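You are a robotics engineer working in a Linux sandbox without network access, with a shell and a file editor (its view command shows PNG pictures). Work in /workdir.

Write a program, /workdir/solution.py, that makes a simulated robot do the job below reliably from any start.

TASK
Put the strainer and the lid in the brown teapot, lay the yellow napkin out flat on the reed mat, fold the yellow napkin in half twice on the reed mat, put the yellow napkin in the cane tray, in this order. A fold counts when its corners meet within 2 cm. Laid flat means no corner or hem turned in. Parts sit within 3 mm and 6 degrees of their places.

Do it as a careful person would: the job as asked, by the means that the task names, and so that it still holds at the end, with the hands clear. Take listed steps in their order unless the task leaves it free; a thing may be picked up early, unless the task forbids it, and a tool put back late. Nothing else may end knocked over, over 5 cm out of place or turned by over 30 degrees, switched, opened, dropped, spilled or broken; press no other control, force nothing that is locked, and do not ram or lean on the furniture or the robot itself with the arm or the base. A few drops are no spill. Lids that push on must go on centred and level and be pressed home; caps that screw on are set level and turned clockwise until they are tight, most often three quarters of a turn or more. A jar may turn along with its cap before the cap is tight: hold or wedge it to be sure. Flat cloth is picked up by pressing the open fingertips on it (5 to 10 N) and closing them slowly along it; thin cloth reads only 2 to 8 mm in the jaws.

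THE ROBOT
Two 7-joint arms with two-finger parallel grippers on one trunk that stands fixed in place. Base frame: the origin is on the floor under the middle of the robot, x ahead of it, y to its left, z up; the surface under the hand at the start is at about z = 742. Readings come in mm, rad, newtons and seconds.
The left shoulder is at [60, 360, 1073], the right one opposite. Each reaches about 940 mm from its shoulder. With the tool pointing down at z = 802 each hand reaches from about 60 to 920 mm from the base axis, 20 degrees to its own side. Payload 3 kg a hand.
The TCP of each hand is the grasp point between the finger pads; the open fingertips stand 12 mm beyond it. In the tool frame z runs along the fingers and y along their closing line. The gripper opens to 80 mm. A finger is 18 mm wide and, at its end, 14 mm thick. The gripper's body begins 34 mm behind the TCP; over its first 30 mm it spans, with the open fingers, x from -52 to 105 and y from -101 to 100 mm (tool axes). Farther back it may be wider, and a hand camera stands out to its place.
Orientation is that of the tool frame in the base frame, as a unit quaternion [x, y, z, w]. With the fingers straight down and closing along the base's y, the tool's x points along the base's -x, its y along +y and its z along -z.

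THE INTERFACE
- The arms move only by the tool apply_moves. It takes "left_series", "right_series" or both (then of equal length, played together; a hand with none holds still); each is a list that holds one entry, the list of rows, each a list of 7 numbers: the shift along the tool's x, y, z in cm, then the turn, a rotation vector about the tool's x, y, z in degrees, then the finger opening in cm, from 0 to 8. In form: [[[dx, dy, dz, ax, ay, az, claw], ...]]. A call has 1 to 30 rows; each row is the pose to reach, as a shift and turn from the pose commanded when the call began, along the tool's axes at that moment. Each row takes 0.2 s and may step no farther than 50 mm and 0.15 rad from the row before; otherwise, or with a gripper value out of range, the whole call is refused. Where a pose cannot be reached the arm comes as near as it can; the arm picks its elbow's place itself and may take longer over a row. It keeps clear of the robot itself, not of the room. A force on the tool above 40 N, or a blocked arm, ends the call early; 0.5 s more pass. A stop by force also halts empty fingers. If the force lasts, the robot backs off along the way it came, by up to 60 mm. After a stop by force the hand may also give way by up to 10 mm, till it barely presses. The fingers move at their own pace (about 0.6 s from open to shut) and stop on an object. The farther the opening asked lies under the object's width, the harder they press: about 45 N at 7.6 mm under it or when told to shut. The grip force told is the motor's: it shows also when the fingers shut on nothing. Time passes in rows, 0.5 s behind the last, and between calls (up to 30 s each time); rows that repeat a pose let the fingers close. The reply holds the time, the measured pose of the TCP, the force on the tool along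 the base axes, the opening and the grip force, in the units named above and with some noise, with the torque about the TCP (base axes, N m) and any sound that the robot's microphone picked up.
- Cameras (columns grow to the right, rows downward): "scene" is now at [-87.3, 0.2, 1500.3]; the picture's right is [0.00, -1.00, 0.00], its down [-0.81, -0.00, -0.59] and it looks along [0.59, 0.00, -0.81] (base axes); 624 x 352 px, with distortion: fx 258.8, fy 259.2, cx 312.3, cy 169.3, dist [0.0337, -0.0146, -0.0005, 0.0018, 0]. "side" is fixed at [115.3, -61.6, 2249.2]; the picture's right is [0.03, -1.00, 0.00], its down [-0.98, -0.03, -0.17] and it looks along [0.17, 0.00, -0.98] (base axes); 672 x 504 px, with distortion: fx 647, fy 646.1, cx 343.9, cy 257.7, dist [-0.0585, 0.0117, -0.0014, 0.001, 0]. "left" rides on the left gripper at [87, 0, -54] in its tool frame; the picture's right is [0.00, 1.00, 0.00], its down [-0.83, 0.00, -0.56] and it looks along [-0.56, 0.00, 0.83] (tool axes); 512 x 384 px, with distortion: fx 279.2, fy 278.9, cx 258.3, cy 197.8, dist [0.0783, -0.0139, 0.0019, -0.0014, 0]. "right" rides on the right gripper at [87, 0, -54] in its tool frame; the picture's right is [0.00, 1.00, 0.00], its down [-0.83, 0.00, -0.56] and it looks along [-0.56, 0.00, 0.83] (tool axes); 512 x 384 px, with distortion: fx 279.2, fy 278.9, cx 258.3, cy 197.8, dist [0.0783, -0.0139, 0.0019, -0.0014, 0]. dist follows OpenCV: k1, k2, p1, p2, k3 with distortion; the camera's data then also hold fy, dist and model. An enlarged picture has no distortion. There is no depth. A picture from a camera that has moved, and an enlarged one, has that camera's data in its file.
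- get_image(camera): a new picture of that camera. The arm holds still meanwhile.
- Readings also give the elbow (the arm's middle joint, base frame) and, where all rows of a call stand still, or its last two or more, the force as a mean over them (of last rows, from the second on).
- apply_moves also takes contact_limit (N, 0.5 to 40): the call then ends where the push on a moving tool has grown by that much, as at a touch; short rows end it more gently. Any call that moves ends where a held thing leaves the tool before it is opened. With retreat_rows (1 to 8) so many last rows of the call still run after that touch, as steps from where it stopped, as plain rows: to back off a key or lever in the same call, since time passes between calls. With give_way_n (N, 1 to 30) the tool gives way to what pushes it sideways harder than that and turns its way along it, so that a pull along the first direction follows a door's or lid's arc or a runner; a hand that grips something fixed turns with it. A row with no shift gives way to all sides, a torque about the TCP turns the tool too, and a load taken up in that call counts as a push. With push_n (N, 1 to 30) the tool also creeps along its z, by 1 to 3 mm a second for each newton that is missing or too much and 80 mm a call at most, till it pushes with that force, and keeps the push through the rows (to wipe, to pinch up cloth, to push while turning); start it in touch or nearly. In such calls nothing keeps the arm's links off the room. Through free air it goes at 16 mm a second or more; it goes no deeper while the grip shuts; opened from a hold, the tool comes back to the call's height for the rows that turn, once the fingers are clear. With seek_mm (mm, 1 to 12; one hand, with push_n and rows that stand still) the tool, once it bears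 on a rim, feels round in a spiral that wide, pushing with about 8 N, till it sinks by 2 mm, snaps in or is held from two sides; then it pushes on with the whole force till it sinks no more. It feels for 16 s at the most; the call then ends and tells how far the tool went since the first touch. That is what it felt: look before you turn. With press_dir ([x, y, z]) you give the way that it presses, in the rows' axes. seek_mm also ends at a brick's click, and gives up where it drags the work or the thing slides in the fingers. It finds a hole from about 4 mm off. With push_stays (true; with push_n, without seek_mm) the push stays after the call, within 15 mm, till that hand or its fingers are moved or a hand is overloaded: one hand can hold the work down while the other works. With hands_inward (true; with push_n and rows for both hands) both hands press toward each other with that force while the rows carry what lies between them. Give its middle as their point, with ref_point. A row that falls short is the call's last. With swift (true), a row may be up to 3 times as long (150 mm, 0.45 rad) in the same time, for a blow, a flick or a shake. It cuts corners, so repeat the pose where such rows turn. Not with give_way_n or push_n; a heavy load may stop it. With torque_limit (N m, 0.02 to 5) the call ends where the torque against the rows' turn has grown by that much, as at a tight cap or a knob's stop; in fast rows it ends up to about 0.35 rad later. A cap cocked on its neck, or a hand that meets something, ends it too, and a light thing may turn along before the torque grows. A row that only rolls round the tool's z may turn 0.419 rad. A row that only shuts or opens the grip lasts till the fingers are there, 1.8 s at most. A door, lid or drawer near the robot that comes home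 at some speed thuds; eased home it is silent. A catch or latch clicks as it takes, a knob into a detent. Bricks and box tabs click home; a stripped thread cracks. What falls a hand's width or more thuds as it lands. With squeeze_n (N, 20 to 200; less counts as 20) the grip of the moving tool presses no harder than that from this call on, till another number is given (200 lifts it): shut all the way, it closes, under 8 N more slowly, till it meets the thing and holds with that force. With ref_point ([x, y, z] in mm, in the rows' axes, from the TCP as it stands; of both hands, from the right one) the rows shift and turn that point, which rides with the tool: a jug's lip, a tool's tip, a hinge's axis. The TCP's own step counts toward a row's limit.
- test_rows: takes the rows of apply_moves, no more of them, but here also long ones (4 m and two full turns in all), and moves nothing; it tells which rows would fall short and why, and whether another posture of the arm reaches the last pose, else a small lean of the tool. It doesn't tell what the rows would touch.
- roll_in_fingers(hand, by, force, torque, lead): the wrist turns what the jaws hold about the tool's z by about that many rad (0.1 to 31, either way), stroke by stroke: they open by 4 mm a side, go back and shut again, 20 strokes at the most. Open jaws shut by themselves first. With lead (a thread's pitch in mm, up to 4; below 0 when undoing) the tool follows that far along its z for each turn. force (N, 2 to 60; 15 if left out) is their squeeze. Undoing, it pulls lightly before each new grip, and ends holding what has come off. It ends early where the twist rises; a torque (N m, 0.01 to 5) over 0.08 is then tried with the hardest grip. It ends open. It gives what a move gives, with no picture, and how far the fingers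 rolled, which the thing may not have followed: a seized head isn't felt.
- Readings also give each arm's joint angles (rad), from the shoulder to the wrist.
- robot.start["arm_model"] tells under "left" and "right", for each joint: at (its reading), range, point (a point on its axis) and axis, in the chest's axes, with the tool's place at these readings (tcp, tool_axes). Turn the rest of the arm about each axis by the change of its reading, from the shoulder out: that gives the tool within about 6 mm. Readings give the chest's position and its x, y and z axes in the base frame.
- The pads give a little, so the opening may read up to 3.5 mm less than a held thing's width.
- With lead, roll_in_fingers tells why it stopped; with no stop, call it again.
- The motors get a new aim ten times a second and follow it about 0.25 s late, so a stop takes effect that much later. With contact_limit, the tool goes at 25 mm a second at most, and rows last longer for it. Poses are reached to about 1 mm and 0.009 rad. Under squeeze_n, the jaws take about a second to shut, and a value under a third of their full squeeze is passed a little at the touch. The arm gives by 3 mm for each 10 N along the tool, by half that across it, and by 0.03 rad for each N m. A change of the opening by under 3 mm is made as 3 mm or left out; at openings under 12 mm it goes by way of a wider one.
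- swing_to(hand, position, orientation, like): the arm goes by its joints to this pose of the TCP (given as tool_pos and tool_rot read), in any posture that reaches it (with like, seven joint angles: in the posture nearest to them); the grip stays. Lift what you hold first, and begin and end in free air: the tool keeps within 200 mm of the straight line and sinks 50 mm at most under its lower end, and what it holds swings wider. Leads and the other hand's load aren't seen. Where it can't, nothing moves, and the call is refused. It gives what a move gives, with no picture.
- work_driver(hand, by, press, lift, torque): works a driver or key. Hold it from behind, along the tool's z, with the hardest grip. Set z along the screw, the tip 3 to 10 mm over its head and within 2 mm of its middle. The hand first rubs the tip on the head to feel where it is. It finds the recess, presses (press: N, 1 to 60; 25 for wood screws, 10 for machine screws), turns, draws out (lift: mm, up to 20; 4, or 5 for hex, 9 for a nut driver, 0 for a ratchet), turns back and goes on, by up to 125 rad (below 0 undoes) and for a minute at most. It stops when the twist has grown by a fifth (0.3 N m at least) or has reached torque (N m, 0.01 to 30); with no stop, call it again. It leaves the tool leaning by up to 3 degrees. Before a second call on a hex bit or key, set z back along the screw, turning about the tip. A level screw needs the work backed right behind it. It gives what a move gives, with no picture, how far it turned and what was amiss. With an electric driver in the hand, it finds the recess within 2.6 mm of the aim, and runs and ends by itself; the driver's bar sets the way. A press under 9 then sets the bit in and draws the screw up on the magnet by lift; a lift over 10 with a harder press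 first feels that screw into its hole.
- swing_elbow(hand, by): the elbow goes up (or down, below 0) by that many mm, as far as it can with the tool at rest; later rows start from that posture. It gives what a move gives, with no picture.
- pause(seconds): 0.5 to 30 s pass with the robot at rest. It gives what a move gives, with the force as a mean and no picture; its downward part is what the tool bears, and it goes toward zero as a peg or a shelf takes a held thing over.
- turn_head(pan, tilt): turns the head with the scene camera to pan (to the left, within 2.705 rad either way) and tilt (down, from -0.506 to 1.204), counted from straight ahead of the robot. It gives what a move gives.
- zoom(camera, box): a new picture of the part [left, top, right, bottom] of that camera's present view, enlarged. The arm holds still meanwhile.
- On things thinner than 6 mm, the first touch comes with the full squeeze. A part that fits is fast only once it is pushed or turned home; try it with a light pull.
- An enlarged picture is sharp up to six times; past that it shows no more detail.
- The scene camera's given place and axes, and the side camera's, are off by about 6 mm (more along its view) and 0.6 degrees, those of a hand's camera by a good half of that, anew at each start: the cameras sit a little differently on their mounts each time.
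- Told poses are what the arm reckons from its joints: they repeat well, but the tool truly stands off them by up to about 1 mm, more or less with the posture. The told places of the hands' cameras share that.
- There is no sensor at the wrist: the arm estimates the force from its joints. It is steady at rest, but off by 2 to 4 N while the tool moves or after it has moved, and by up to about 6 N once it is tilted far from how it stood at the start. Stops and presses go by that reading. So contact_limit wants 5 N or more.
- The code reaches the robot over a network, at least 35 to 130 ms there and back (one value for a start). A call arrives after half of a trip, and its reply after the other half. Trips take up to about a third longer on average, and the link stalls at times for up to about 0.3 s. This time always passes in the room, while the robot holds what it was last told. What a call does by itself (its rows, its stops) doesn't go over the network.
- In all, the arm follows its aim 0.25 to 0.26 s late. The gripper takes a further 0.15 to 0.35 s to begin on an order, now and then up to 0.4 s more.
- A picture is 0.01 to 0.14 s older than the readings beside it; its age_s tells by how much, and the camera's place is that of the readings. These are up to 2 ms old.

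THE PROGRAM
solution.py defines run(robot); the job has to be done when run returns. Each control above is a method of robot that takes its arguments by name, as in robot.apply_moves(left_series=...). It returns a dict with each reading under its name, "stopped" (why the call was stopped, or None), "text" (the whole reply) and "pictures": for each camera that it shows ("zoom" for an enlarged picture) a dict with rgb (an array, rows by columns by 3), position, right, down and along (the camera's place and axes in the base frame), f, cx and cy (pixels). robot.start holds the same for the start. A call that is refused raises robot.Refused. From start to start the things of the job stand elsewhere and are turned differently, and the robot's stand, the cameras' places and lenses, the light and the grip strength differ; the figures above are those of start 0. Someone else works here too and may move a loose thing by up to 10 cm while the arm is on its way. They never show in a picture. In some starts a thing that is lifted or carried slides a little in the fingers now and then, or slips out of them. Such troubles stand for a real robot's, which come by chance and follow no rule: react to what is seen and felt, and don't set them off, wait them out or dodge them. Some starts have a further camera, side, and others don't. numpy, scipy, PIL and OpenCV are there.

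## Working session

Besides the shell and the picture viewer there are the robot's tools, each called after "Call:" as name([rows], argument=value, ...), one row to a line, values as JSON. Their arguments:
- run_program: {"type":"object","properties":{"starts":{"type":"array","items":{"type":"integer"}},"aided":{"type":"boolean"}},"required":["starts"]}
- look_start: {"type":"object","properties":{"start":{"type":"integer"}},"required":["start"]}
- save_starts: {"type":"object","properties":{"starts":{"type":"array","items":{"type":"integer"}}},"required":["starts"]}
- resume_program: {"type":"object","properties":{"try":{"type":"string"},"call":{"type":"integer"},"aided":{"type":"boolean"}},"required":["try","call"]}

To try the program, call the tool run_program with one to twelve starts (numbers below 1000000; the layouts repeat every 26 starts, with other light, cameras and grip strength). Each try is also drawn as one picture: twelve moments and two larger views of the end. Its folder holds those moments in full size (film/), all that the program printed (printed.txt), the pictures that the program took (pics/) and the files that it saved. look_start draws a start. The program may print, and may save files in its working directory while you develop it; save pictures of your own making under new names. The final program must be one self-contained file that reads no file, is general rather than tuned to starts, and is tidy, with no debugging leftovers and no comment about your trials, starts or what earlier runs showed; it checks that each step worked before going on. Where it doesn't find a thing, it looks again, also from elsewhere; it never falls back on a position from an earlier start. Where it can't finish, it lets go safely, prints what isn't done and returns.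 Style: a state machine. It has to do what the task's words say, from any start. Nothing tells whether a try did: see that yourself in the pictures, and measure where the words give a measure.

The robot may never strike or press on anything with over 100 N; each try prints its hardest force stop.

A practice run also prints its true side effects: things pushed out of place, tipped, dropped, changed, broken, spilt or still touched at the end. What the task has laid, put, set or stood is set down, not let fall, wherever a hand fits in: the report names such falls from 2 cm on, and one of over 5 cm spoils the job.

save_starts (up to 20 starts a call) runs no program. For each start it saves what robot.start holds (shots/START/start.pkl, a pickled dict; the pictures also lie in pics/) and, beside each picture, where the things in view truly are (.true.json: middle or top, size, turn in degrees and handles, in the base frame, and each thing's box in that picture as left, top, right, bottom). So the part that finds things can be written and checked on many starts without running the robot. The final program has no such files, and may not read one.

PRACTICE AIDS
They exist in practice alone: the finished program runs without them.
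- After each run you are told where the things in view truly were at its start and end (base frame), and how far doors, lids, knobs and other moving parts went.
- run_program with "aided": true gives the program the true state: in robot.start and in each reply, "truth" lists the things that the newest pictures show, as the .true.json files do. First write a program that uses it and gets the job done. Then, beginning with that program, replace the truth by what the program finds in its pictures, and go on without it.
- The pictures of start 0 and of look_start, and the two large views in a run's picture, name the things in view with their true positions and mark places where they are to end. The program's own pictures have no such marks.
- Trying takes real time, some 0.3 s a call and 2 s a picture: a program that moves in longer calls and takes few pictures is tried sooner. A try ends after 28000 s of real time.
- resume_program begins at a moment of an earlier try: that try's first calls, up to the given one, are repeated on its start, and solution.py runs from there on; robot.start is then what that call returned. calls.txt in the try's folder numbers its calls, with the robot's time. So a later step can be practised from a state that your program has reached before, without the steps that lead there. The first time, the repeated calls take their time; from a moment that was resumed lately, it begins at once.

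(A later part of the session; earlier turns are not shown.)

```bash
cd /workdir/dev; cat p_fold.py p_job.py
```

```text
# ---------------------------------------------------------------- folding and stowing the napkin

# While the hanging halves are laid: mm drawn along, and the height over that at which their ends touch.
DRAW_OUT = ((0, 25), (40, 12), (130, -6), (190, -28), (235, -62))
DRAW_LENGTH = 275.0
SCOOP = 22.0              # mm of the packet's edge that are taken between the fingers
# A crease is gathered from this opening, pressing with this force, and then reads between these widths in the jaws.
Crease = namedtuple("Crease", "claw force thinnest thickest")
FIRST_CREASE, SECOND_CREASE = Crease(PINCH, 5, 1.0, 3.5), Crease(70.0, 14, 2.3, 6.0)


class FoldStates(ClothWork):
    """Each fold is pinched up along its crease, so that the halves hang together, and drawn out flat."""

    def fold_stops(self, pair, claw, angle, sign, place):
        """The stops down to the crease, those from there to where it is laid, and those away from it."""
        drop = NAPKIN / 2 - claw / 2 + 2
        direction = -sign * across(along(angle))
        end = pair._replace(middle=place + direction * (drop - NAPKIN / 4), angle=angle)
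        start = end.middle - DRAW_LENGTH * direction
        over = [self.pair_stop(p, drop + 25, step=30) for p in self.pair_way(pair, start, angle, 7)]
        over += 4 * over[-1:] + [self.pair_stop(end._replace(middle=start + s * direction), drop + z, step=28) for s, z in DRAW_OUT]
        over += [self.pair_stop(end._replace(middle=end.middle - 13 * direction), 25, step=22), self.pair_stop(end, 8, step=12)]
        away = [self.pair_stop(end, 8, 24.0)] * 2 + [self.pair_stop(end, 70, 24.0, 20)]
        return self.pair_approach(pair, claw), over, away, direction

    def awkwardness(self, stops):
        """How near the stops come to the limits of the arms or to the teapot."""
        cost = 0.0
        for stop in stops:
            for hand, (position, rotation, *_) in stop.items():
                spare = self.arms.spare(hand, position, rotation)
                cost += max(40 - spare, 0) + 0.4 * max(spare - 290, 0) + 200 * (1 - abs(rotation[2, 2]))
                cost += 5 * max(165 - dist(position[:2], self.table.pot), 0)
        return cost / len(stops)

    def places_on_mat(self, half):
        """Middles at which a thing that reaches this far along x and y lies well within the mat."""
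        room = np.minimum(MAT_HALF - 14 - np.asarray(half), 70)
        return [self.table.mat + room * (x, y) for x in (-1, 0, 1) for y in (-0.3, 0.4, 1)]

    def fold(self, options, crease):
        """Folds by the first of the options that the arms can do. True once the fold is laid."""
        arms = self.arms
        for pair, angle, sign, place in options:
            down, over, away, direction = self.fold_stops(pair, crease.claw, angle, sign, place)
            if self.possible(self.joined(down + over + away)):
                break
        else:
            raise Stuck("the arms cannot reach to fold the napkin")
        if not (arms.move(self.joined(down)) and self.gather(pair, crease)):
            return False
        if not arms.move(self.joined(over)):
            self.put_down(HANDS)
            return False
        arms.move(self.joined(away))
        self.napkin_at, self.crease_side = place, direction
        return True

    def gather(self, pair, crease):
        """Pinches up the crease with both hands; lets it down and tries again if a hand has too little or a double pleat."""
        arms, claw, force = self.arms, crease.claw, crease.force
        for last in (False, False, True):
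            closing = [To(claw=c) for c in np.linspace(claw, 0, int(claw / 6) + 1)[1:]]
            arms.move({h: 5 * [To()] + closing + 2 * [To()] for h in HANDS}, push_n=force,
                      press_dir=(arms.aim["left"][1].T @ -UP).tolist())
            self.lift(self.joined([self.pair_stop(pair, 5, step=3)] * 2 + [self.pair_stop(pair, 25, step=8)]), rest=2)
            thin, thick = sorted(arms.opening(h) for h in HANDS)
            if thin > crease.thinnest and (last or thick < crease.thickest):
                return True
            arms.move(self.joined([self.pair_stop(pair, 1, step=8)] + [self.pair_stop(pair, 1, min(claw + 10, 80))] * 3
                                  + [self.pair_stop(pair, 14, min(claw + 10, 80), 6)]))
            claw, force = (claw - 6, force) if thin > crease.thinnest else (claw, force + 3)
            arms.move(self.joined([self.pair_stop(pair, 14, claw), self.pair_stop(pair, 6, claw, 6)]))
        return False

    def fold_once(self):
        """The first crease is laid slantwise, so that the arms have room side by side at the second."""
        self.count("folding the napkin", 10)
        quad = self.quad
        left, right = quad[2:].mean(0), quad[:2].mean(0)
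        pair = Pair((left + right) / 2, heading(left - right), dist(left, right) - 46, 0)
        options = [(pair, angle, sign, place) for angle in (35, 145) for sign in (1, -1) for place in self.places_on_mat((162, 144))]
        options.sort(key=lambda o: self.awkwardness(self.fold_stops(o[0], FIRST_CREASE.claw, *o[1:])[1][4:])
                     + self.awkwardness([self.pair_stop(Pair(o[3], (o[1] + 90) % 180, 106, 18), 0)]))
        self.folds = 1
        return self.check_fold if self.fold(options[:12], FIRST_CREASE) else self.spread

    def fold_again(self):
        self.count("folding the napkin", 10)
        middle, short, _ = self.napkin.box()
        angle = heading(short) % 180
        options = [(Pair(middle, angle, np.linalg.norm(short) - 40, tilt), laid, sign, place) for tilt in (18, 26)
                   for laid in (90, angle) for sign in (1, -1) for place in self.places_on_mat((80, 80))]
        options.sort(key=lambda o: self.awkwardness(self.fold_stops(o[0], SECOND_CREASE.claw, *o[1:])[1][4:]) + 30 * (o[1] != 90))
        self.folds += self.fold(options[:6] + [o for o in options[6:] if o[0].tilt > 18][:10], SECOND_CREASE)
        return self.check_fold

    def lies_folded(self, napkin):
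        """True if the outline is the rectangle that the folds so far should leave."""
        _, short, long = napkin.box()
        size = np.linalg.norm([short, long], axis=1)
        return bool((np.abs(size - (NAPKIN / 2, NAPKIN / self.folds)) < 19).all()) and napkin.area > 0.85 * size.prod()

    def check_fold(self):
        self.napkin = self.see_napkin()
        if not self.lies_folded(self.napkin):
            return self.start_over
        if self.folds == 1:
            return self.fold_again
        self.done("fold the napkin in half twice")
        self.table.find_tray()
        return self.stow

    def start_over(self):
        self.count("folding the napkin afresh", 3)
        self.held, self.stalls, self.widest = [], 0, 0.0
        self.tries["smoothing the napkin"] = 0
        return self.spread

    def stow(self):
        """Takes the packet by its last crease and draws it over the rim into the free end of the tray."""
        self.count("stowing the napkin", 6)
        arms, table, hand = self.arms, self.table, "right"
        middle, *sides = self.napkin.box()
        side = max(sides, key=lambda s: abs(unit(s) @ self.crease_side))
        outward = unit(side) * np.sign(side @ self.crease_side)
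        edge = self.napkin.nearest(middle + outward * np.linalg.norm(side) / 2)
        if not self.scoop(hand, edge, outward):
            return self.check_fold
        direction = along(table.tray_yaw - 90)
        end = table.tray - 50 * along(table.tray_yaw) + (NAPKIN / 4 - SCOOP) * direction
        drop = MAT_Z + FINGERTIP + NAPKIN / 2 - SCOOP
        way = [To(at(edge - 60 * outward, drop + 25), step=22), To(at(end - 300 * direction, drop + 25), tool(table.tray_yaw), step=25)]
        way += 4 * [To()] + [To(at(end - s * direction, z), step=step) for s, z, step in (
            (260, drop + 12, 22), (180, drop - 8, 22), (110, drop - 22, 22), (50, drop - 60, 18), (10, TRAY_Z + 38, 18), (0, TRAY_Z + 21, 8))]
        if not arms.move({hand: way}):
            self.put_down([hand])
            return self.check_fold
        arms.move({hand: [To(claw=24.0), To(), To(at(end, TRAY_Z + 27), step=8), To(at(end + 25 * direction, TRAY_Z + 29), step=10),
                          To(at(end + 25 * direction, SAFE_HEIGHT), step=25)]})
        self.napkin_at = end - 48 * direction
        return self.check_stowed

    def scoop(self, hand, edge, outward):
        """One finger pins the packet down while the other sweeps its folded edge up against it. True if all layers are held."""
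        arms, claw = self.arms, 2 * SCOOP
        yaw = min((heading(outward) + 90, heading(outward) - 90), key=lambda y: abs(arms.roll(hand, edge, y)))
        rotation = turn(at(across(outward), 0), 4) @ arms.leaned(hand, at(edge, 760), tool(yaw))
        z = MAT_Z + fingertip_drop(rotation, claw)
        arms.travel({hand: To(at(edge, SAFE_HEIGHT), rotation, claw), other(hand): self.eyes.parked(other(hand), edge)})
        arms.move({hand: [To(at(edge, z + 30)), To(at(edge, z + 8), step=12), To(at(edge, z - 0.5), step=3)]})
        arms.move({hand: [To(at(edge - (SCOOP - c / 2) * outward, z - 0.5), claw=c) for c in np.linspace(claw, 0, 8)[1:]] + 2 * [To()]})
        self.lift({hand: [To(at(edge - (SCOOP + 6) * outward, z + 30), step=10)]}, rest=1)
        if arms.opening(hand) > SECOND_CREASE.thinnest:
            return True
        self.put_down([hand])
        return False

    def check_stowed(self):
        napkin = self.see_napkin()
        if not (self.lies_folded(napkin) and self.table.in_tray(napkin.edge, 3).all()):
            return self.start_over
        self.done("put the napkin in the tray")
        return None


# ---------------------------------------------------------------- the job

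class Job(TeapotStates, SpreadStates, FoldStates):
    """Each state is a method that does one step and returns the next state, or None at the end."""

    STEPS = ("put the strainer in the teapot", "put the lid on the teapot", "lay the napkin out flat",
             "fold the napkin in half twice", "put the napkin in the tray")

    def __init__(self, robot):
        self.arms = Arms(robot)
        self.eyes = Eyes(self.arms)
        self.table = Table(self.arms, self.eyes)
        self.chance = np.random.default_rng(0)
        self.tries, self.steps_done = Counter(), 0
        self.part, self.spot, self.foot, self.hand, self.clutter = STRAINER, None, None, None, {}
        self.napkin, self.napkin_at, self.plan = None, None, None
        self.held, self.stalls, self.widest = [], 0, 0.0
        self.quad, self.flaw, self.worst, self.cures = None, None, 0, np.zeros(8, int)
        self.folds, self.crease_side = 0, None

    def count(self, what, limit):
        self.tries[what] += 1
        if self.tries[what] > limit:
            raise Stuck(f"{what} did not work")

    def done(self, step):
        self.steps_done = self.STEPS.index(step) + 1

    def undo(self, step):
        self.steps_done = self.STEPS.index(step)

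    def survey(self):
        self.table.find_mat()
        self.table.find_tray()
        return self.find_part

    def withdraw(self):
        """Sets down what a hand may still have and takes both hands away."""
        for hand in HANDS:
            if self.arms.claw[hand] == 0:
                if self.arms.opening(hand) > 0.8:
                    self.arms.move({hand: [To(at(self.arms.aim[hand][0], MAT_Z + 20), step=5)]}, contact_limit=5)
                self.arms.move({hand: [To(claw=80.0), To()]})
        self.arms.travel({hand: self.eyes.parked(hand, (0, 0)) for hand in HANDS})

    def work(self):
        state = self.survey
        try:
            while state:
                state = state()
        except (Stuck, self.arms.robot.Refused) as trouble:
            print(f"Stopped: {trouble}.")
        self.withdraw()
        left = self.STEPS[self.steps_done:]
        print("Not done: " + "; ".join(left) + "." if left else "All steps are done.")


def run(robot):
    Job(robot).work()
```

```bash
cd /workdir/dev; cat p_shapes.py p_outline.py p_eyes.py
```

```text
# ---------------------------------------------------------------- seeing rigid things

# A level edge: points about its middle, their outward normals, and a shade that rises across it.
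Shape = namedtuple("Shape", "points normals shade")


def blueness(rgb):
    return (rgb[..., 2] - rgb[..., 0]) / (rgb.mean() + 10)


def brightness(rgb):
    return np.sqrt(rgb.mean(-1) / (rgb.mean() + 10))


def darkness(rgb):
    return -3 * brightness(rgb)


def not_brown(rgb):
    light = np.log(rgb + 8)
    return 2 * (light[..., 1] - light[..., 0])


def circle(radius, shade):
    normals = along(np.arange(0, 360, 4.0)).T
    return Shape(radius * normals, normals, shade)


def rectangle(size, shade):
    normals = along(np.repeat([0, 90, 180, 270], 40)).T
    slide = np.tile(np.linspace(-0.85, 0.85, 40), 4)[:, None] * normals[:, ::-1]
    return Shape((normals + slide) * size / 2, normals, shade)


def turned(shape, yaw):
    rotation = turn(UP, yaw)[:2, :2]
    return Shape(shape.points @ rotation.T, shape.normals @ rotation.T, shape.shade)


def match(plan, shape):
    """For each place in the plan, the share of the shape's edge that is seen when it is put there."""
    slope = np.array(np.gradient(cv2.GaussianBlur(shape.shade(plan.rgb), (0, 0), 1.0)))
    slope *= cv2.erode(plan.seen.astype(np.uint8), np.ones((5, 5))) / (np.linalg.norm(slope, axis=0) + 0.04)
    cells = np.round(shape.points / plan.scale).astype(int)
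    half = np.abs(cells).max()
    kernels = np.zeros((2, 2 * half + 1, 2 * half + 1), np.float32)
    for kernel, part in zip(kernels, shape.normals.T):
        np.add.at(kernel, tuple((cells + half).T), part / len(cells))
    return sum(cv2.filter2D(s, -1, k, borderType=cv2.BORDER_CONSTANT) for s, k in zip(slope, kernels))


def best_place(plan, score):
    return plan.points(np.unravel_index(score.argmax(), score.shape)[::-1]), float(score.max())


def edge_pixels(view, shape, middle, reach):
    """Where the shade rises most within reach of each point of the shape: the pixels and whose they are."""
    steps = np.linspace(-reach, reach, 41)
    probes = middle[:2] + shape.points[:, None] + steps[:, None] * shape.normals[:, None]
    uv = view.pixels(np.dstack([probes, np.full(probes.shape[:2], middle[2])])).astype(np.float32)
    rise = gaussian_filter1d(cv2.remap(shape.shade(view.rgb), uv[..., 0], uv[..., 1], cv2.INTER_LINEAR), 2.0, order=1)
    rise *= ((uv > 1) & (uv < view.size - 2)).all((1, 2))[:, None]
    top = rise.max(1)
    index = np.flatnonzero((top > 0.3 * np.percentile(top, 85)) & (top > 0) & (np.abs(rise.argmax(1) - 20) < 18))
    weight = np.maximum(rise[index] - 0.7 * top[index, None], 0) * (np.abs(np.arange(41) - rise[index].argmax(1)[:, None]) < 7)
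    return (uv[index] * weight[..., None]).sum(1) / weight.sum(1)[:, None], index


def edge_misses(view, pixels, shape, index, middle):
    return ((view.on_plane(pixels, middle[2]) - middle[:2] - shape.points[index]) * shape.normals[index]).sum(1)


def fit_circle(view, shape, middle, give):
    """The circle's middle, its height free by about give mm, and the share of its edge that fits."""
    guess = middle = np.array(middle, float)
    for reach in (5.0, 2.5):
        pixels, index = edge_pixels(view, shape, middle, reach)
        if len(index) < 12:
            return middle, 0.0
        fit = least_squares(lambda m: np.r_[edge_misses(view, pixels, shape, index, m), (m[2] - guess[2]) / give],
                            middle, loss="cauchy", f_scale=0.5)
        middle = fit.x
    return middle, float((np.abs(fit.fun[:-1]) < 0.8).sum() / len(shape.points))


def find_rectangle(view, shape, near, half, yaws):
    """The middle and yaw of the rectangle, and the share of its edge that is seen."""
    plan = Plan(view, near, half, near[2], 5.0)
    (middle, share), yaw = max(((best_place(plan, match(plan, turned(shape, yaw))), yaw) for yaw in yaws),
                               key=lambda found: found[0][1])
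    return at(middle, near[2]), yaw, share


def calibrate(views, shape, middle, yaw):
    """Fits the mat's place and the mounting errors of both hand cameras to the mat's edges in all views."""
    likely = np.r_[np.tile([2.5, 2.5, 4.5, 0.22, 0.22, 0.22], 2), np.full(3 * len(views), 0.6)]

    def mounts(x):
        return {"left": x[3:9], "right": x[9:15]}

    def corrected(x):
        return [view.remounted(mounts(x)[hand] + np.r_[sway, 0, 0, 0])
                for (hand, view), sway in zip(views, x[15:].reshape(-1, 3))]

    def misses(x):
        return np.concatenate([edge_misses(view, pixels, turned(shape, x[2]), index, at(x, middle[2])) / 1.5
                               for view, (pixels, index) in zip(corrected(x), edges) if len(index)])

    x = np.r_[middle[:2], yaw, np.zeros(len(likely))]
    for reach in (22.0, 7.0):
        edges = [edge_pixels(view, turned(shape, x[2]), at(x, middle[2]), reach) for view in corrected(x)]
        x = least_squares(lambda v: np.r_[np.arctan(misses(v)), v[3:] / likely], x).x
    return x[:2], mounts(x), float(np.mean(np.abs(misses(x)) < 0.7))


# ---------------------------------------------------------------- seeing the napkin

NAPKIN = 290.0
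HEM_INSET = 28.0          # mm between a hem and the check line beside it
# Where the edge should be, the way out from there, and about how many mm it is turned in or bunched.
Flaw = namedtuple("Flaw", "point outward size")


def tint(rgb):
    """Red over green and green over blue, as logarithms: shading drops out of both."""
    light = np.log(rgb + 4)
    return light[..., :2] - light[..., 1:]


def disc(radius):
    return cv2.getStructuringElement(cv2.MORPH_ELLIPSE, (2 * int(radius) + 1,) * 2)


def line_through(points):
    """A point of the line that fits best, and its direction from the first point to the last."""
    middle = points.mean(0)
    direction = np.linalg.svd(points - middle, full_matrices=False)[2][0]
    return middle, direction * np.sign(direction @ (points[-1] - points[0]))


def crossing(one, other):
    (p, d), (q, e) = one, other
    return p + d * ((q - p) @ across(e)) / (d @ across(e))


class Corner:
    """A tip of the outline with the two stretches of edge that leave it, one point a millimetre."""

    def __init__(self, tip, legs, directions, checked):
        self.tip, self.legs, self.directions, self.checked = tip, legs, directions, checked
        self.inward = unit(directions[0] + directions[1])


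class Outline:
    """The napkin in a plan: its edge (one point a millimetre, anticlockwise), check lines and corners."""

    def __init__(self, plan, on_cane):
        self.plan = plan
        red, yellow = np.moveaxis(cv2.GaussianBlur(tint(plan.rgb), (0, 0), 0.7), -1, 0)
        pure = ((yellow > np.where(on_cane, 0.66, 0.56)) & (red > 0.03) & (red < 0.25) & plan.seen).astype(np.uint8)
        pure = cv2.morphologyEx(pure, cv2.MORPH_OPEN, disc(2 / plan.scale))
        cloth = np.where(on_cane, yellow > 0.58, (yellow + 2 * red > 0.55) & (yellow > 0.22))
        cloth &= plan.seen & (cv2.dilate(pure, disc(9 / plan.scale)) > 0)
        cloth = cv2.morphologyEx(cloth.astype(np.uint8), cv2.MORPH_CLOSE, disc(2 / plan.scale))
        rims = cv2.findContours(cloth, cv2.RETR_EXTERNAL, cv2.CHAIN_APPROX_NONE)[0]
        rim = max(rims, key=cv2.contourArea, default=None)
        self.area = 0.0 if rim is None else cv2.contourArea(rim) * plan.scale ** 2
        self.found = self.area > 3000
        if not self.found:
            return
        self.mask = cv2.drawContours(np.zeros_like(cloth), [rim], -1, 1, -1)
        self.whole = bool(cv2.erode(plan.seen.astype(np.uint8), disc(3), borderValue=0)[self.mask > 0].all())
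        self.middle = plan.points(np.argwhere(self.mask)[:, ::-1]).mean(0)
        self.lines = ((red - np.median(red[self.mask > 0])) * cv2.erode(self.mask, disc(2))).astype(np.float32)
        edge = gaussian_filter1d(plan.points(rim[:, 0]), 1.5, axis=0, mode="wrap")
        if cv2.contourArea(edge.astype(np.float32), True) < 0:
            edge = edge[::-1]
        edge = np.r_[edge, edge[:1]]
        walked = np.r_[0, np.cumsum(np.linalg.norm(np.diff(edge, axis=0), axis=1))]
        self.edge = np.stack([np.interp(np.arange(int(walked[-1])), walked, c) for c in edge.T], -1)
        self.corners = self.find_corners()

    def sample(self, image, points):
        uv = self.plan.pixels(points).astype(np.float32).reshape(-1, np.shape(points)[-2], 2)
        return cv2.remap(image, uv[..., 0], uv[..., 1], cv2.INTER_LINEAR).reshape(np.shape(points)[:-1])

    def bends(self, reach):
        """The turn of the edge at each point, in degrees; positive where it juts out."""
        ahead, behind = np.roll(self.edge, -reach, 0) - self.edge, self.edge - np.roll(self.edge, reach, 0)
        return wrap(np.degrees(np.arctan2(ahead[:, 1], ahead[:, 0]) - np.arctan2(behind[:, 1], behind[:, 0])))

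    def line_beside(self, start, direction, inward, length):
        """How plainly a check line runs beside this stretch of edge, as it does beside a hem."""
        steps, depths = np.arange(5.0, length, 2), np.arange(10, 46)
        best, inset = 0.0, 0
        for slant in np.linspace(-0.12, 0.12, 5):
            deep = depths[:, None] + slant * (steps - steps.mean())
            strips = [self.sample(self.lines, start + steps[:, None] * direction + (deep + shift)[..., None] * inward)
                      for shift in (-7, 0, 7)]
            crest = np.percentile(strips[1], 25, axis=1) - np.maximum(*(np.median(s, axis=1) for s in strips[::2]))
            if crest.max() > best:
                best, inset = crest.max(), depths[crest.argmax()]
        return best * np.interp(abs(inset - HEM_INSET), (5, 12), (1, 0))

    def find_corners(self):
        count, sharp, gentle = len(self.edge), self.bends(16), np.abs(self.bends(18))
        corners = []
        for i in np.flatnonzero((sharp > 45) & (sharp >= maximum_filter1d(sharp, 31, mode="wrap"))):
            legs, lines = [], []
            for sign in (1, -1):
                index = (i + sign * np.arange(min(300, count // 2))) % count
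                kink = gentle[index] * (np.arange(len(index)) > 26)
                first = int(np.argmax(kink > 24)) if (kink > 24).any() else len(index) - 1
                legs.append(self.edge[index[:first + int(np.argmax(kink[first:first + 22])) + 1]])
                lines.append(line_through(legs[-1][5:45]))
            directions = [line[1] for line in lines]
            square = abs(directions[0] @ directions[1]) < 0.35
            tip = crossing(*lines) if square else self.edge[i]
            checked = min(self.line_beside(tip, directions[k], directions[1 - k], min(len(legs[k]), 55)) for k in (0, 1))
            corners.append(Corner(tip, legs, directions, checked if square and dist(tip, self.edge[i]) < 10 else 0.0))
        return corners

    def tips(self):
        """The places on the edge where it juts out."""
        bends = self.bends(30)
        return np.flatnonzero((bends > 22) & (bends >= maximum_filter1d(bends, 41, mode="wrap")))

    def hems(self):
        """For each point of the edge, whether it runs straight with a check line beside it."""
        count, straight = len(self.edge), np.abs(self.bends(24)) < 28
        plain = np.zeros(count, bool)
        for i in np.flatnonzero(straight)[::8]:
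            index = np.arange(i - 22, i + 23) % count
            middle, direction = line_through(self.edge[index])
            plain[index] |= self.line_beside(middle - 25 * direction, direction, across(direction), 46) > 0.045
        return plain

    def box(self):
        """The middle of the smallest rectangle round it, and its short and long side as vectors."""
        points = cv2.boxPoints(cv2.minAreaRect(self.edge.astype(np.float32))).astype(float)
        return (points.mean(0), *sorted([points[1] - points[0], points[2] - points[1]], key=np.linalg.norm))

    def quad(self):
        """The four corners that the sides point to, anticlockwise, whatever became of the tips."""
        box = cv2.boxPoints(cv2.minAreaRect(self.edge.astype(np.float32))).astype(float)
        box = box[np.argsort([heading(p - self.middle) for p in box])]
        for _ in range(3):
            sides = []
            for a, b in zip(box, np.roll(box, -1, 0)):
                direction = unit(b - a)
                share, off = (self.edge - a) @ direction / dist(a, b), (self.edge - a) @ across(direction)
                near = (np.abs(share - 0.5) < 0.33) & (np.abs(off) < 45)
                sides.append(line_through(self.edge[near][np.argsort(share[near])]) if near.sum() > 20 else (a, direction))
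            box = np.array([crossing(sides[k - 1], sides[k]) for k in range(4)])
        return box

    def square(self):
        """The corners (near right, far right, far left, near left) and whether each lies out with both hems."""
        quad = self.quad()
        quad, out = np.roll(quad, -int(np.argmin(quad.sum(1))), 0), np.zeros(4, bool)
        for k, point in enumerate(quad):
            for corner in self.corners:
                if corner.checked > 0.055 and dist(corner.tip, point) < 30:
                    quad[k], out[k] = corner.tip, dist(corner.tip, self.nearest(corner.tip)) < 5.5
        return quad, out

    def flaws(self):
        """What is amiss at each corner and along each hem, in turn round the napkin."""
        quad, out = self.square()
        sides = np.roll(quad, -1, 0) - quad
        lengths = np.linalg.norm(sides, axis=1)
        flaws = []
        for k, corner in enumerate(quad):
            size = 0.6 * max(NAPKIN - 9 - min(lengths[k], lengths[k - 1]), 0) + 0.02 * (NAPKIN - dist(corner, self.middle))
            size += 0 if out[k] else 10 + dist(corner, self.nearest(corner))
            flaws.append(Flaw(corner, unit(corner - self.middle), size - 2))
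            share, depth = (self.edge - corner) @ sides[k] / lengths[k] ** 2, (self.edge - corner) @ across(sides[k]) / lengths[k]
            deepest = np.argmax(np.where((np.abs(share - 0.5) < 0.42) & (depth < 60), depth, -np.inf))
            flaws.append(Flaw(corner + share[deepest] * sides[k], -unit(across(sides[k])), 0.7 * (depth[deepest] - 13)))
        return flaws

    def inward(self, tip):
        return unit(self.edge[np.linalg.norm(self.edge - tip, axis=1) < 40].mean(0) - tip)

    def nearest(self, point):
        return self.edge[np.argmin(np.linalg.norm(self.edge - point, axis=1))]


# ---------------------------------------------------------------- the table and what stands on it

TABLE_Z, MAT_Z, TRAY_Z, TRAY_RIM_Z = 740.0, 742.0, 745.0, 760.0
MAT_HALF = 220.0
TRAY_SIZE = np.array([360.0, 220.0])
MAT = rectangle(np.full(2, 2 * MAT_HALF), blueness)
TRAY = rectangle(TRAY_SIZE, blueness)

# A round thing shows an edge this high over its foot, and is brown or not at the probe's radius.
Round = namedtuple("Round", "edge height probe brown")
MOUTH = Round(circle(26.2, brightness), 77.0, 30.0, True)
SEATED_LID = Round(circle(30.3, darkness), 9.0, 21.0, True)
KNOB = Round(circle(6.0, not_brown), 33.0, 14.0, True)
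# A part is gripped this high over its foot, from this opening to this width; seated, its foot is at this z.
Part = namedtuple("Part", "name look height grip claw width seat")
STRAINER = Part("strainer", Round(circle(23.0, brightness), 55.0, 26.0, False), 57.0, 53.0, 80.0, 57.8, 780.0)
LID = Part("lid", Round(circle(30.3, not_brown), 9.0, 21.0, True), 33.0, 30.5, 50.0, 17.0, 830.0)


def find_round(view, thing, near, half, floor, apart_from=None, least=0.45):
    """The foot of the round thing within half of near, or None; floor gives the height under a place."""
    plan = Plan(view, near, half + 36, floor(near) + thing.height, max(half / 220, 0.7))
    score = match(plan, thing.edge)
    if apart_from is not None:
        score[np.linalg.norm(plan.grid - apart_from, axis=-1) < 70] = 0
    for _ in range(4):
        spot, matched = best_place(plan, score)
        score[np.linalg.norm(plan.grid - spot, axis=-1) < 15] = 0
        middle, fitted = fit_circle(view, thing.edge, at(spot, floor(spot) + thing.height), 0.1)
        ring = np.c_[middle[:2] + thing.probe * thing.edge.normals, np.full(len(thing.edge.normals), middle[2])]
        uv = np.clip(view.pixels(ring), 0, view.size - 1).astype(int)
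        brown = np.percentile(not_brown(view.rgb[uv[:, 1], uv[:, 0]]), 30) < -0.2
        if (matched + fitted) / 2 > least and brown == thing.brown:
            return middle - thing.height * UP
    return None


class Eyes:
    """Takes the hand cameras over the table and corrects their pictures."""

    SIGHT_LINE = unit([-0.46, 0.0, 0.89])  # in the tool frame, through a part of the picture clear of the fingers

    def __init__(self, arms):
        self.arms = arms
        self.errors = {camera: np.zeros(6) for camera in (*HANDS, "scene")}
        self.gains = {camera: np.ones(3) for camera in self.errors}  # they make the mat look grey
        self.lens, self.mount = {}, {}
        for hand in HANDS:
            position, rotation = arms.pose(hand)
            self.lens[hand] = lens = View(arms.robot.start["pictures"][hand])
            self.mount[hand] = (lens.position - position) @ rotation, lens.axes @ rotation

    def view(self, camera):
        picture = self.arms.call("get_image", camera=camera)["pictures"][camera]
        return View(picture, self.gains[camera]).remounted(self.errors[camera])

    def close_up(self, hand, middle, half):
        """An enlarged view of the square about the middle."""
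        position, rotation = self.arms.pose(hand)
        lens = copy.copy(self.lens[hand])
        lens.position, lens.axes = position + rotation @ self.mount[hand][0], self.mount[hand][1] @ rotation.T
        uv = np.clip(lens.pixels(middle + half * np.array([[1, 1, 0], [1, -1, 0], [-1, 1, 0], [-1, -1, 0]])), 0, lens.size)
        if np.ptp(uv, axis=0).min() < 40:
            return self.view(hand)
        reply = self.arms.call("zoom", camera=hand, box=[int(v) for v in (*uv.min(0), *uv.max(0))])
        return View(reply["pictures"]["zoom"], self.gains[hand]).remounted(self.errors[hand])

    def station(self, hand, target, yaw, distance):
        """The pose from which the camera looks at the target as steeply as the arm allows."""
        hinge = at(-across(along(self.arms.bearing(hand, target))), 0)
        stops = []
        for lean in sorted(range(-24, 49, 3), key=abs):
            rotation = turn(hinge, lean) @ tool(yaw, -27)
            stops.append(To(target - rotation @ (self.mount[hand][0] + distance * self.SIGHT_LINE), rotation, 80.0))
        return min(stops, key=lambda stop: max(abs(self.arms.spare(hand, *stop[:2]) - 125), 110))

    def parked(self, hand, clear_of):
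        """A pose on the hand's own side, well away from that place."""
        return To(np.array([600.0, SIDE[hand] * max(440, SIDE[hand] * clear_of[1] + 430), 960.0]), tool(-30 * SIDE[hand]), 80.0)

    def go_over(self, target, hand=None, yaw=0.0, distance=430.0):
        """Brings a camera over the target and tells whose it is."""
        hand = hand or HANDS[int(target[1] < -30)]
        stop = self.station(hand, target, yaw, distance)
        self.arms.travel({hand: stop, other(hand): self.parked(other(hand), stop.position)})
        return hand


class Stuck(Exception):
    """The job cannot go on."""


class Table:
    """Where the mat, the tray and the teapot are."""

    def __init__(self, arms, eyes):
        self.arms, self.eyes = arms, eyes
        self.mat = self.tray = self.pot = None
        self.tray_yaw = 0.0

    def find_mat(self):
        """Finds the mat, and by its edges and its colour sets the hand cameras right."""
        yaws = range(-12, 13, 3)
        for pan, tilt in ((None, None), (0.0, 0.85), (-0.4, 0.75), (0.4, 0.75)):
            if pan is not None:
                self.arms.travel({h: self.eyes.parked(h, [0, 250 * SIDE[h]]) for h in HANDS})
                self.arms.call("turn_head", pan=pan, tilt=tilt)
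            middle, _, share = find_rectangle(self.eyes.view("scene"), MAT, at([650, 0], MAT_Z), np.array([550, 750]), yaws)
            if share < 0.55:
                continue
            views = [(h, self.eyes.view(self.eyes.go_over(middle, h, yaw)))
                     for h, yaw in (("right", 0), ("right", 90), ("left", -90), ("left", 0))]
            middle, yaw, _ = find_rectangle(views[0][1], MAT, middle, 320, yaws)
            self.mat, errors, share = calibrate(views, MAT, middle, yaw)
            if share > 0.8:
                self.eyes.errors.update(errors)
                for hand, view in views:
                    plan = Plan(view, self.mat, 200, MAT_Z, 4.0)
                    red, yellow = np.median(tint(plan.rgb[plan.seen]), 0)
                    self.eyes.gains[hand] = np.exp([-red, 0.0, yellow])
                return
        raise Stuck("the reed mat was not found")

    def find_tray(self):
        """Finds the cane tray beside the mat, and the teapot by its mouth or by what is in it."""
        for shift, yaw in (((0, -350), 90), ((-30, -350), 0), ((-70, -480), 0)):
            near = at(self.mat + shift, TRAY_RIM_Z)
            view = self.eyes.view(self.eyes.go_over(near, "right", yaw))
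            middle, self.tray_yaw, share = find_rectangle(view, TRAY, near, 330, range(-30, 31, 3))
            self.tray = middle[:2]
            pot = self.pot_in(view, self.tray, 300)
            self.pot = self.pot if pot is None else pot
            if share > 0.4 and self.pot is not None:
                return
        raise Stuck("the cane tray with the teapot was not found")

    def pot_in(self, view, near, half):
        for thing, z in ((STRAINER.look, STRAINER.seat), (MOUTH, TRAY_Z)):
            foot = find_round(view, thing, near, half, lambda _: z)
            if foot is not None:
                return foot[:2]
        return None

    def in_tray(self, points, margin=0.0):
        local = (np.asarray(points)[..., :2] - self.tray) @ turn(UP, self.tray_yaw)[:2, :2]
        return (np.abs(local) < TRAY_SIZE / 2 + margin).all(-1)

    def on_mat(self, points, margin=0.0):
        return (np.abs(np.asarray(points)[..., :2] - self.mat) < MAT_HALF + margin).all(-1)

    def floor(self, spot):
        return MAT_Z if self.on_mat(spot, 8) else TRAY_Z if self.in_tray(spot) else TABLE_Z

    def has_room(self, position, rotation):
        """True if the gripper's body keeps clear of the table and the teapot."""
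        lowest = position[2] + min(rotation[2] @ (x, y, -34) for x in (-52, 105) for y in (-101, 101))
        x, y, _ = (at(self.pot, position[2] + 34) - position) @ rotation
        return lowest > MAT_Z and np.hypot(max(-52 - x, x - 105, 0), max(abs(y) - 101, 0)) >= np.interp(lowest, (830, 850, 875), (98, 45, 0))

    def places(self, first):
        """Where to look for a thing: where it was last, then all over the table."""
        shifts = ((70, 340), (0, 0), (0, -350), (250, 300), (-100, 430), (250, -100))
        return ([] if first is None else [first[:2]]) + [self.mat + shift for shift in shifts]

    def napkin_in(self, view, near, half, scale=1.0):
        plan = Plan(view, near, half, self.floor(near) + 1, scale)
        return Outline(plan, self.in_tray(plan.grid, 12))
```

```bash
cd /workdir/dev; cat p_teapot.py d_trace.py x_film.py x_again.py; cat ../tools/mk.sh; ls ../tools; ls /workdir /workdir/tries 2>/dev/null | head -60
```

```text
# ---------------------------------------------------------------- the strainer and the lid

class TeapotStates:
    """The left hand fetches a part to the mat, the right hand seats it in the teapot."""

    LOW_CARRY = 16.0

    def find_part(self):
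        self.count("finding the " + self.part.name, 10)
        for place in self.table.places(self.spot):
            view = self.eyes.view(self.eyes.go_over(at(place, MAT_Z)))
            self.spot = find_round(view, self.part.look, place, 330, self.table.floor, self.table.pot)
            if self.spot is not None:
                self.note_clutter(view, place)
                return self.pick_part
        raise Stuck(f"the {self.part.name} was not found standing on the table")

    def note_clutter(self, view, place):
        """Notes what a carried part has to keep clear of, as (point, room, height)."""
        napkin = self.table.napkin_in(view, place, 380, 2.0)
        lid = find_round(view, LID.look, place, 330, self.table.floor, self.table.pot) if self.part is STRAINER else None
        if napkin.found:
            self.napkin_at = napkin.middle
            self.clutter["napkin"] = [(point, 45.0, 65.0) for point in napkin.edge[::15]]
        if lid is not None:
            self.clutter["lid"] = [(lid[:2], 85.0, LID.height)]

    def lift_over(self, points):
        """How high a part has to be carried along these points."""
        heights = [height for things in self.clutter.values() for point, room, height in things
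                   if np.linalg.norm(points - point, axis=1).min() < room]
        return self.LOW_CARRY + max(heights + [TRAY_RIM_Z - TABLE_Z] * int(self.table.in_tray(points, 35).any()), default=0.0)

    def grasp_point(self, spot, rotation):
        return spot + (self.part.grip - 6) * UP - 6 * rotation[:, 2] + 6 * rotation[2, 0] * rotation[:, 0]

    def choose_hand(self):
        """The right hand, held as the teapot needs it, if it reaches the part so; else the left."""
        rotation = self.arms.leaned("right", at(self.table.pot, 840), tool(90))
        if self.arms.spare("right", self.grasp_point(self.spot, rotation), rotation) > 0:
            return "right", rotation
        bearing = self.arms.bearing("left", self.spot)
        options = [tool(bearing)] + [tool(bearing - 180, -tilt) for tilt in range(4, 49, 2)]
        return "left", next((r for r in options if self.arms.spare("left", self.grasp_point(self.spot, r), r) > -6), options[-1])

    def pick_part(self):
        self.count("gripping the " + self.part.name, 14)
        arms, part = self.arms, self.part
        self.hand, rotation = hand, _ = self.choose_hand()
        hover, back = self.grasp_point(self.spot, rotation) - 75 * rotation[:, 2], -rotation[:, 2]
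        above = at(hover, max(hover[2], SAFE_HEIGHT))
        arms.travel({hand: To(above, arms.leaned(hand, above, rotation), part.claw),
                     other(hand): self.eyes.parked(other(hand), self.spot)})
        arms.move({hand: [To(hover, rotation)]}, rest=1)
        seen = self.see_part(hand, 75)
        if seen is None:
            return self.find_part
        moved, self.spot = dist(seen, self.spot), seen
        if moved > 25:
            return self.pick_part
        grasp = self.grasp_point(seen, rotation)
        arms.move({hand: [To(grasp + 30 * back, step=25)]})
        arrived = arms.move({hand: [To(grasp, step=5)]}, contact_limit=7)
        still = self.see_part(hand, 45, least=0.26)
        if arrived and still is not None and dist(still, seen) < 8:
            offset = seen - arms.pose(hand)[0]
            self.foot = offset - rotation[:, 1] * (offset @ rotation[:, 1])
            arms.move({hand: [To(claw=0.0), To()]}, squeeze_n=25)
            if self.holds_part():
                return self.seat_part if hand == "right" else self.set_part_on_mat
        self.let_part_go()
        return self.pick_part

    def on_pot(self, spot):
        return dist(spot[:2], self.table.pot) < 30

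    def see_part(self, hand, half, **options):
        view = self.eyes.close_up(hand, self.spot + self.part.look.height * UP, half)
        if self.on_pot(self.spot):
            return self.lid_on_pot(view)
        return find_round(view, self.part.look, self.spot, half, self.table.floor, self.table.pot, **options)

    def lid_on_pot(self, view):
        """The foot of the lid on the teapot, by its knob or else by its rim."""
        found = (find_round(view, look, self.table.pot, 25, lambda _: LID.seat, least=least) for look, least in ((KNOB, 0.6), (SEATED_LID, 0.35)))
        return next((foot for foot in found if foot is not None), None)

    def holds_part(self):
        return abs(self.arms.opening(self.hand) - self.part.width) < 3

    def let_part_go(self):
        position, rotation = self.arms.aim[self.hand]
        self.arms.move({self.hand: [To(claw=self.part.claw), To(), To(position - 70 * rotation[:, 2], step=25)]}, squeeze_n=200)

    def carry(self, *feet, step=28.0, **options):
        """Takes the part's foot through these points. True if it is still in the fingers."""
        self.arms.move({self.hand: [To(foot - self.foot, step=step) for foot in feet]}, **options)
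        self.spot = self.arms.pose(self.hand)[0] + self.foot
        return self.holds_part()

    def part_slipped(self):
        self.arms.move({self.hand: [To(self.arms.shifted(self.hand, 50 * UP), step=25)]}, squeeze_n=200)
        return self.check_seat if dist(self.spot[:2], self.table.pot) < 90 else self.find_part

    def set_part_on_mat(self):
        """Puts the part down where both hands reach it."""
        def way(goal):
            return np.linspace(start[:2], goal, 25)

        start = self.spot
        goals = [self.table.mat + (x, y) for x in range(-150, 151, 30) for y in range(-60, 151, 30)]
        goal = min(goals, key=lambda g: dist(g, (590, -20)) + 3 * self.lift_over(way(g)) + 30 * self.lift_over(g[None]))
        height = TABLE_Z + self.lift_over(way(goal))
        if not (self.carry(at(start[:2] + 5 * unit(goal - start[:2]), height), step=12)
                and self.carry(at(goal, height), at(goal, MAT_Z + 13))
                and self.carry(at(goal, MAT_Z - 5), step=4, contact_limit=5)):
            return self.part_slipped
        self.let_part_go()
        self.spot = at(goal, MAT_Z)
        return self.pick_part

    def seat_part(self):
        """Carries the part low to the teapot, looks at its mouth, and lowers the part until it bears."""
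        part, table = self.part, self.table
        start, over = self.spot, (825.0 if part is STRAINER else STRAINER.seat + STRAINER.height) + 20
        gate = table.pot + unit(start[:2] - table.pot) * min(210, dist(start[:2], table.pot))
        low = max(TABLE_Z + self.lift_over(np.linspace(start[:2], gate, 25)), start[2] + self.LOW_CARRY)
        if not (self.carry(at(start, low), step=12) and self.carry(at(gate, low), at(gate, over))):
            return self.part_slipped
        for _ in range(2):
            if not self.carry(at(table.pot + (0, 50), over), rest=1):
                return self.part_slipped
            pot = table.pot_in(self.eyes.close_up("right", at(table.pot, over - 22), 60), table.pot, 60)
            if pot is None:
                break
            table.pot = pot
            if not self.carry(at(pot, over - 2), step=20):
                return self.part_slipped
            self.arms.settle("right")
            aim = self.arms.aim["right"][0] + self.foot
            if not self.carry(at(aim, part.seat - 6), step=5, contact_limit=6):
                return self.part_slipped
            if -4 < self.spot[2] - part.seat < (20 if part is STRAINER else 4.5):
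                self.let_part_go()
                return self.check_seat
            if not self.carry(at(aim, over), step=12):
                return self.part_slipped
        return self.put_part_back if self.carry(at(table.pot + (0, 210), over)) else self.part_slipped

    def put_part_back(self):
        following = self.set_part_on_mat()
        self.table.find_tray()
        return following

    def check_seat(self):
        table = self.table
        view = self.eyes.close_up(self.eyes.go_over(at(table.pot, 840), "right", 90, 170), at(table.pot, 840), 70)
        ring = find_round(view, STRAINER.look, table.pot, 70, lambda _: STRAINER.seat)
        if self.part is STRAINER and ring is not None:
            table.pot, self.part = ring[:2], LID
            self.spot = None
            self.clutter.pop("lid", None)
            self.done("put the strainer in the teapot")
            return self.find_part
        lid = self.lid_on_pot(view) if self.part is LID and ring is None else None
        if lid is None:
            return self.find_part
        if dist(lid[:2], table.pot) > 2.6:
            self.spot = lid
            return self.pick_part
        self.done("put the lid on the teapot")
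        return self.spread


# ======== development only
import os, time, pickle, re, json, traceback
np.set_printoptions(precision=1, suppress=True, linewidth=200)
T0=time.time(); LOG=open('log.txt','a'); START=int((re.findall(r'start(\d+)',os.getcwd()) or [0])[-1])
TRUTH={}; NCALL=[0]; NOW=[0.]; STATE=['']; JOB=[None]; HOOK={}
def log(*a): print(f'[{NCALL[0]} {NOW[0]:.0f}s {time.time()-T0:.0f}]',*a,file=LOG,flush=True)
def note_truth(r):
    for t in r.get('truth',[]): TRUTH[t['name']]=t
def cloth():
    n=TRUTH.get('yellow napkin')
    if not n: return ''
    C=np.array(n['own_corners']); D=np.linalg.norm(C[:,None]-C,axis=-1)
    return f"open {n['lies_open']} near {np.sort(D,1)[:,1].max():.0f} all {D.max():.0f} {C.astype(int).tolist()}"
def parts(): return [(k[-6:],TRUTH[k]['centre'],TRUTH[k]['tilt']) for k in ('teapot strainer','brown teapot lid','brown teapot') if k in TRUTH]
def hands(): 
    a=JOB[0].arms; return ' '.join(f"{h[0].upper()}{a.pose(h)[0]} F{a.force(h)} o{a.opening(h)} g{a.grip(h)}" for h in HANDS)
class Spy:
    def __init__(s,robot): s.r=robot; s.start=robot.start; s.Refused=robot.Refused; note_truth(robot.start)
    def __getattr__(s,name):
        def f(**a):
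            NCALL[0]+=1
            try: r=getattr(s.r,name)(**a)
            except s.Refused as e: log('   REFUSED',name,str(e)[:200]); raise
            note_truth(r); NOW[0]=r.get('t',NOW[0])
            if name=='swing_to': log('   SWING',a['hand'],'like' in a)
            if r.get('stopped'): log('   STOP',r['stopped'][:90],[r.get(h+'_opening') for h in HANDS])
            if name in('apply_moves','test_rows') and ('short' in r['text'] or 'sound' in r['text']): log('   TEXT' if name!='test_rows' else '   TEST',[l[:170] for l in r['text'].split('\n') if 'short' in l or 'sound' in l])
            if name=='apply_moves' and ('push_n' in a or 'contact_limit' in a): log('   moved',{k:v for k,v in a.items() if k in('push_n','contact_limit')},*[f"{h[0].upper()}{np.array(r[h+'_tool_pos'])} F{np.array(r[h+'_ft_force'])} o{r[h+'_opening']}" for h in HANDS if h+'_series' in a])
            return r
        return f
def wrap_method(cls,name,after):
    old=getattr(cls,name)
    def new(self,*a,**k):
        r=old(self,*a,**k); after(self,r,*a,**k); return r
    new.__name__=name; setattr(cls,name,new)
def keep(tag,view,**more):
    t=JOB[0].table
    pickle.dump(dict(view={**view.__dict__,'rgb':view.rgb.astype(np.float16)},truth=dict(TRUTH),state=STATE[0],mat=t.mat,tray=t.tray,tray_yaw=t.tray_yaw,pot=t.pot,**more),open(f'v{NCALL[0]:04d}_{STATE[0]}_{tag}.pkl','wb'))
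LAST=[None]
def _seen(s,r,cam,*a): LAST[0]=(r,cam); (STATE[0] in('survey','find_part','pick_part','seat_part','check_seat','fold_once','fold_again','stow') and keep(cam,r))
wrap_method(Eyes,'view',_seen); wrap_method(Eyes,'close_up',_seen)
def _napkin(s,o):
    keep('napkin',LAST[0][0],hand=LAST[0][1],c=o.middle,did=HOOK.get('did',''),held=s.held); b=o.box()
    log('NAPKIN after',HOOK.get('did',''),'area',round(o.area/841),'box',np.linalg.norm(b[1:],axis=1),'flaws',np.array([f.size for f in o.flaws()]) if o.area>6e4 else '',cloth())
wrap_method(ClothWork,'see_napkin',_napkin)
wrap_method(ClothWork,'pinch',lambda s,r,g: log('   pinch',r,[(x.spot,round(x.yaw),x.tilt,int(x.out.any())) for x in g.values()],[s.arms.opening(h) for h in g]))
wrap_method(ClothWork,'press',lambda s,r,g: log('   press',[(round(float(r[h]-s.touch(g[h])[2]),1),float(s.arms.force(h)[2])) for h in g]))
wrap_method(ClothWork,'slide',lambda s,r,*a,**k: log('   slide',r,*a))
wrap_method(ClothWork,'lift',lambda s,r,w,**k: log('   lift',r,[(s.arms.opening(h),s.arms.grip(h)) for h in w],cloth() if STATE[0][:4] in('fold','stow') else ''))
wrap_method(FoldStates,'fold',lambda s,r,*a: log('   fold',r,s.napkin_at,s.crease_side))
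wrap_method(TeapotStates,'see_part',lambda s,r,*a,**k: log('   see',r,parts()[int(s.part is LID):][:1]))
wrap_method(Table,'pot_in',lambda s,r,*a: log('   pot',r,parts()))
wrap_method(Table,'find_mat',lambda s,r: log('   mat',s.mat,TRUTH.get('reed mat',{}).get('top'),s.eyes.errors['left'],s.eyes.errors['right']))
wrap_method(Table,'find_tray',lambda s,r: log('   tray',s.tray,s.tray_yaw,TRUTH.get('cane tray',{}).get('centre')))
MEMO=('chance','tries','steps_done','spot','foot','hand','clutter','napkin_at','held','stalls','widest','quad','cures','folds','crease_side')
def memo(j): return dict(job={k:getattr(j,k) for k in MEMO},lid=j.part is LID,table={k:getattr(j.table,k) for k in('mat','tray','pot','tray_yaw')},eyes=dict(errors=j.eyes.errors,gains=j.eyes.gains,mount=j.eyes.mount,lens={h:v.__dict__ for h,v in j.eyes.lens.items()}),start={k:j.arms.robot.start[k] for k in('arm_model','chest position','pictures')},claw=j.arms.claw,aim=j.arms.aim,truth=dict(TRUTH))
def drive(j,state,limit):
    JOB[0]=j; prev=''
    try:
        while state and NOW[0]<limit and state.__name__!=HOOK.get('until'):
            STATE[0]=n=state.__name__
            if n in('spread','check_fold','find_part','check_stowed'): pickle.dump(memo(j),open(f'memo{NCALL[0]:04d}_{n}.pkl','wb'))
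            if n in('drag','lay','comb','iron','turn_round','fold_once','fold_again','stow') or n=='centre' and prev!='comb': HOOK['did']=n+(str(j.worst) if n in('comb','iron') else '')
            log('STATE',n,*(parts() if n in('check_seat','part_slipped') or n=='spread' and 'did' not in HOOK else []))
            state=state(); prev=n
            if state is None and HOOK.get('again'): log('DONE',cloth()); j.tries.clear(); state=j.start_over
    except Stuck as e: log('STUCK',e); print('Stuck',e)
    except Exception: log('CRASH',traceback.format_exc()); print(traceback.format_exc())
    j.withdraw(); log('END',j.steps_done,cloth()); print('steps',j.steps_done,'t',NOW[0])
def revive(robot,path):
    m=pickle.load(open(path,'rb')); r=robot.pause(seconds=0.5); robot.start={**r,**m['start']}; TRUTH.update(m['truth']); j=Job(robot)
    for k,v in m['job'].items(): setattr(j,k,v)
    for k,v in m['table'].items(): setattr(j.table,k,v)
    j.part=LID if m['lid'] else STRAINER; j.eyes.errors=m['eyes']['errors']; j.eyes.gains=m['eyes']['gains']; j.eyes.mount=m['eyes']['mount']; j.arms.claw=m['claw']; j.arms.aim=m['aim']; JOB[0]=j; return j
def run(robot):
    j=Job(Spy(robot)); drive(j,j.survey,LIMIT)
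def snap(j,tag,hands=HANDS):
    for h in hands:
        r=j.arms.call('get_image',camera=h); cv2.imwrite(f's{NCALL[0]:03d}_{tag}_{h}.png',r['pictures'][h]['rgb'][:,:,::-1])
    log('SNAP',tag,hands_(),cloth())
hands_=hands
def fold(self, options, claw, forces, thickness):
    arms = self.arms
    for pair, angle, sign, place in options:
        down, over, away, direction = self.fold_stops(pair, claw, angle, sign, place)
        if self.possible(self.joined(down + over + away)): break
    arms.move(self.joined(down))
    closing = [To(claw=c) for c in np.linspace(claw, 0, int(claw / 6) + 1)[1:]]
    arms.move({h: 5 * [To()] + closing + 2 * [To()] for h in HANDS}, push_n=forces[0], press_dir=(arms.aim["left"][1].T @ -UP).tolist())
    self.lift(self.joined([self.pair_stop(pair, MAT_Z + 5, 0.0, 3)] * 2 + [self.pair_stop(pair, MAT_Z + 25, step=8)]), rest=2)
    snap(self,'lifted')
    for tag,part in (('hang',over[:8]),('draw',over[8:11]),('low',over[11:13]),('down',over[13:]),('open',away[:2])):
        arms.move(self.joined(part)); snap(self,tag)
    arms.move(self.joined(away[2:])); snap(self,'away')
    self.napkin_at, self.crease_side = place, direction
    return True
FoldStates.fold=fold
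def run(robot):
    j=revive(Spy(robot),'/workdir/runs/018_start9/memo0171_look_at_smoothing.pkl'); HOOK['until']='fold_again'
    j.napkin=j.see_napkin(); q=j.napkin.quad(); j.quad=np.roll(q,-int(np.argmin(q.sum(1))),0)
    drive(j,j.fold_once,1e4)
HOOK['again']=True
#!/bin/bash
# mk.sh            clean build;   mk.sh LIMIT [extra.py]   development build
cd /workdir/dev; cat p_head.py p_core.py p_shapes.py p_outline.py p_eyes.py p_teapot.py p_cloth.py p_fold.py p_job.py > ../solution.py
if [ -n "$1" ]; then cat d_trace.py >> ../solution.py; echo "LIMIT=$1" >> ../solution.py; fi
if [ -n "$2" ]; then cat $2 >> ../solution.py; fi
python3 -m py_compile ../solution.py && wc -l ../solution.py
b.sh
common.py
corners.py
ex.py
fake.py
folds.py
mk.sh
mont.py
naps.py
ov2.py
overview.py
plans.py
rows.py
seq.py
smoke.py
sub.py
/workdir:
__pycache__
dev
dev_old
pics
runs
shots
solution.py
start0
tools
```

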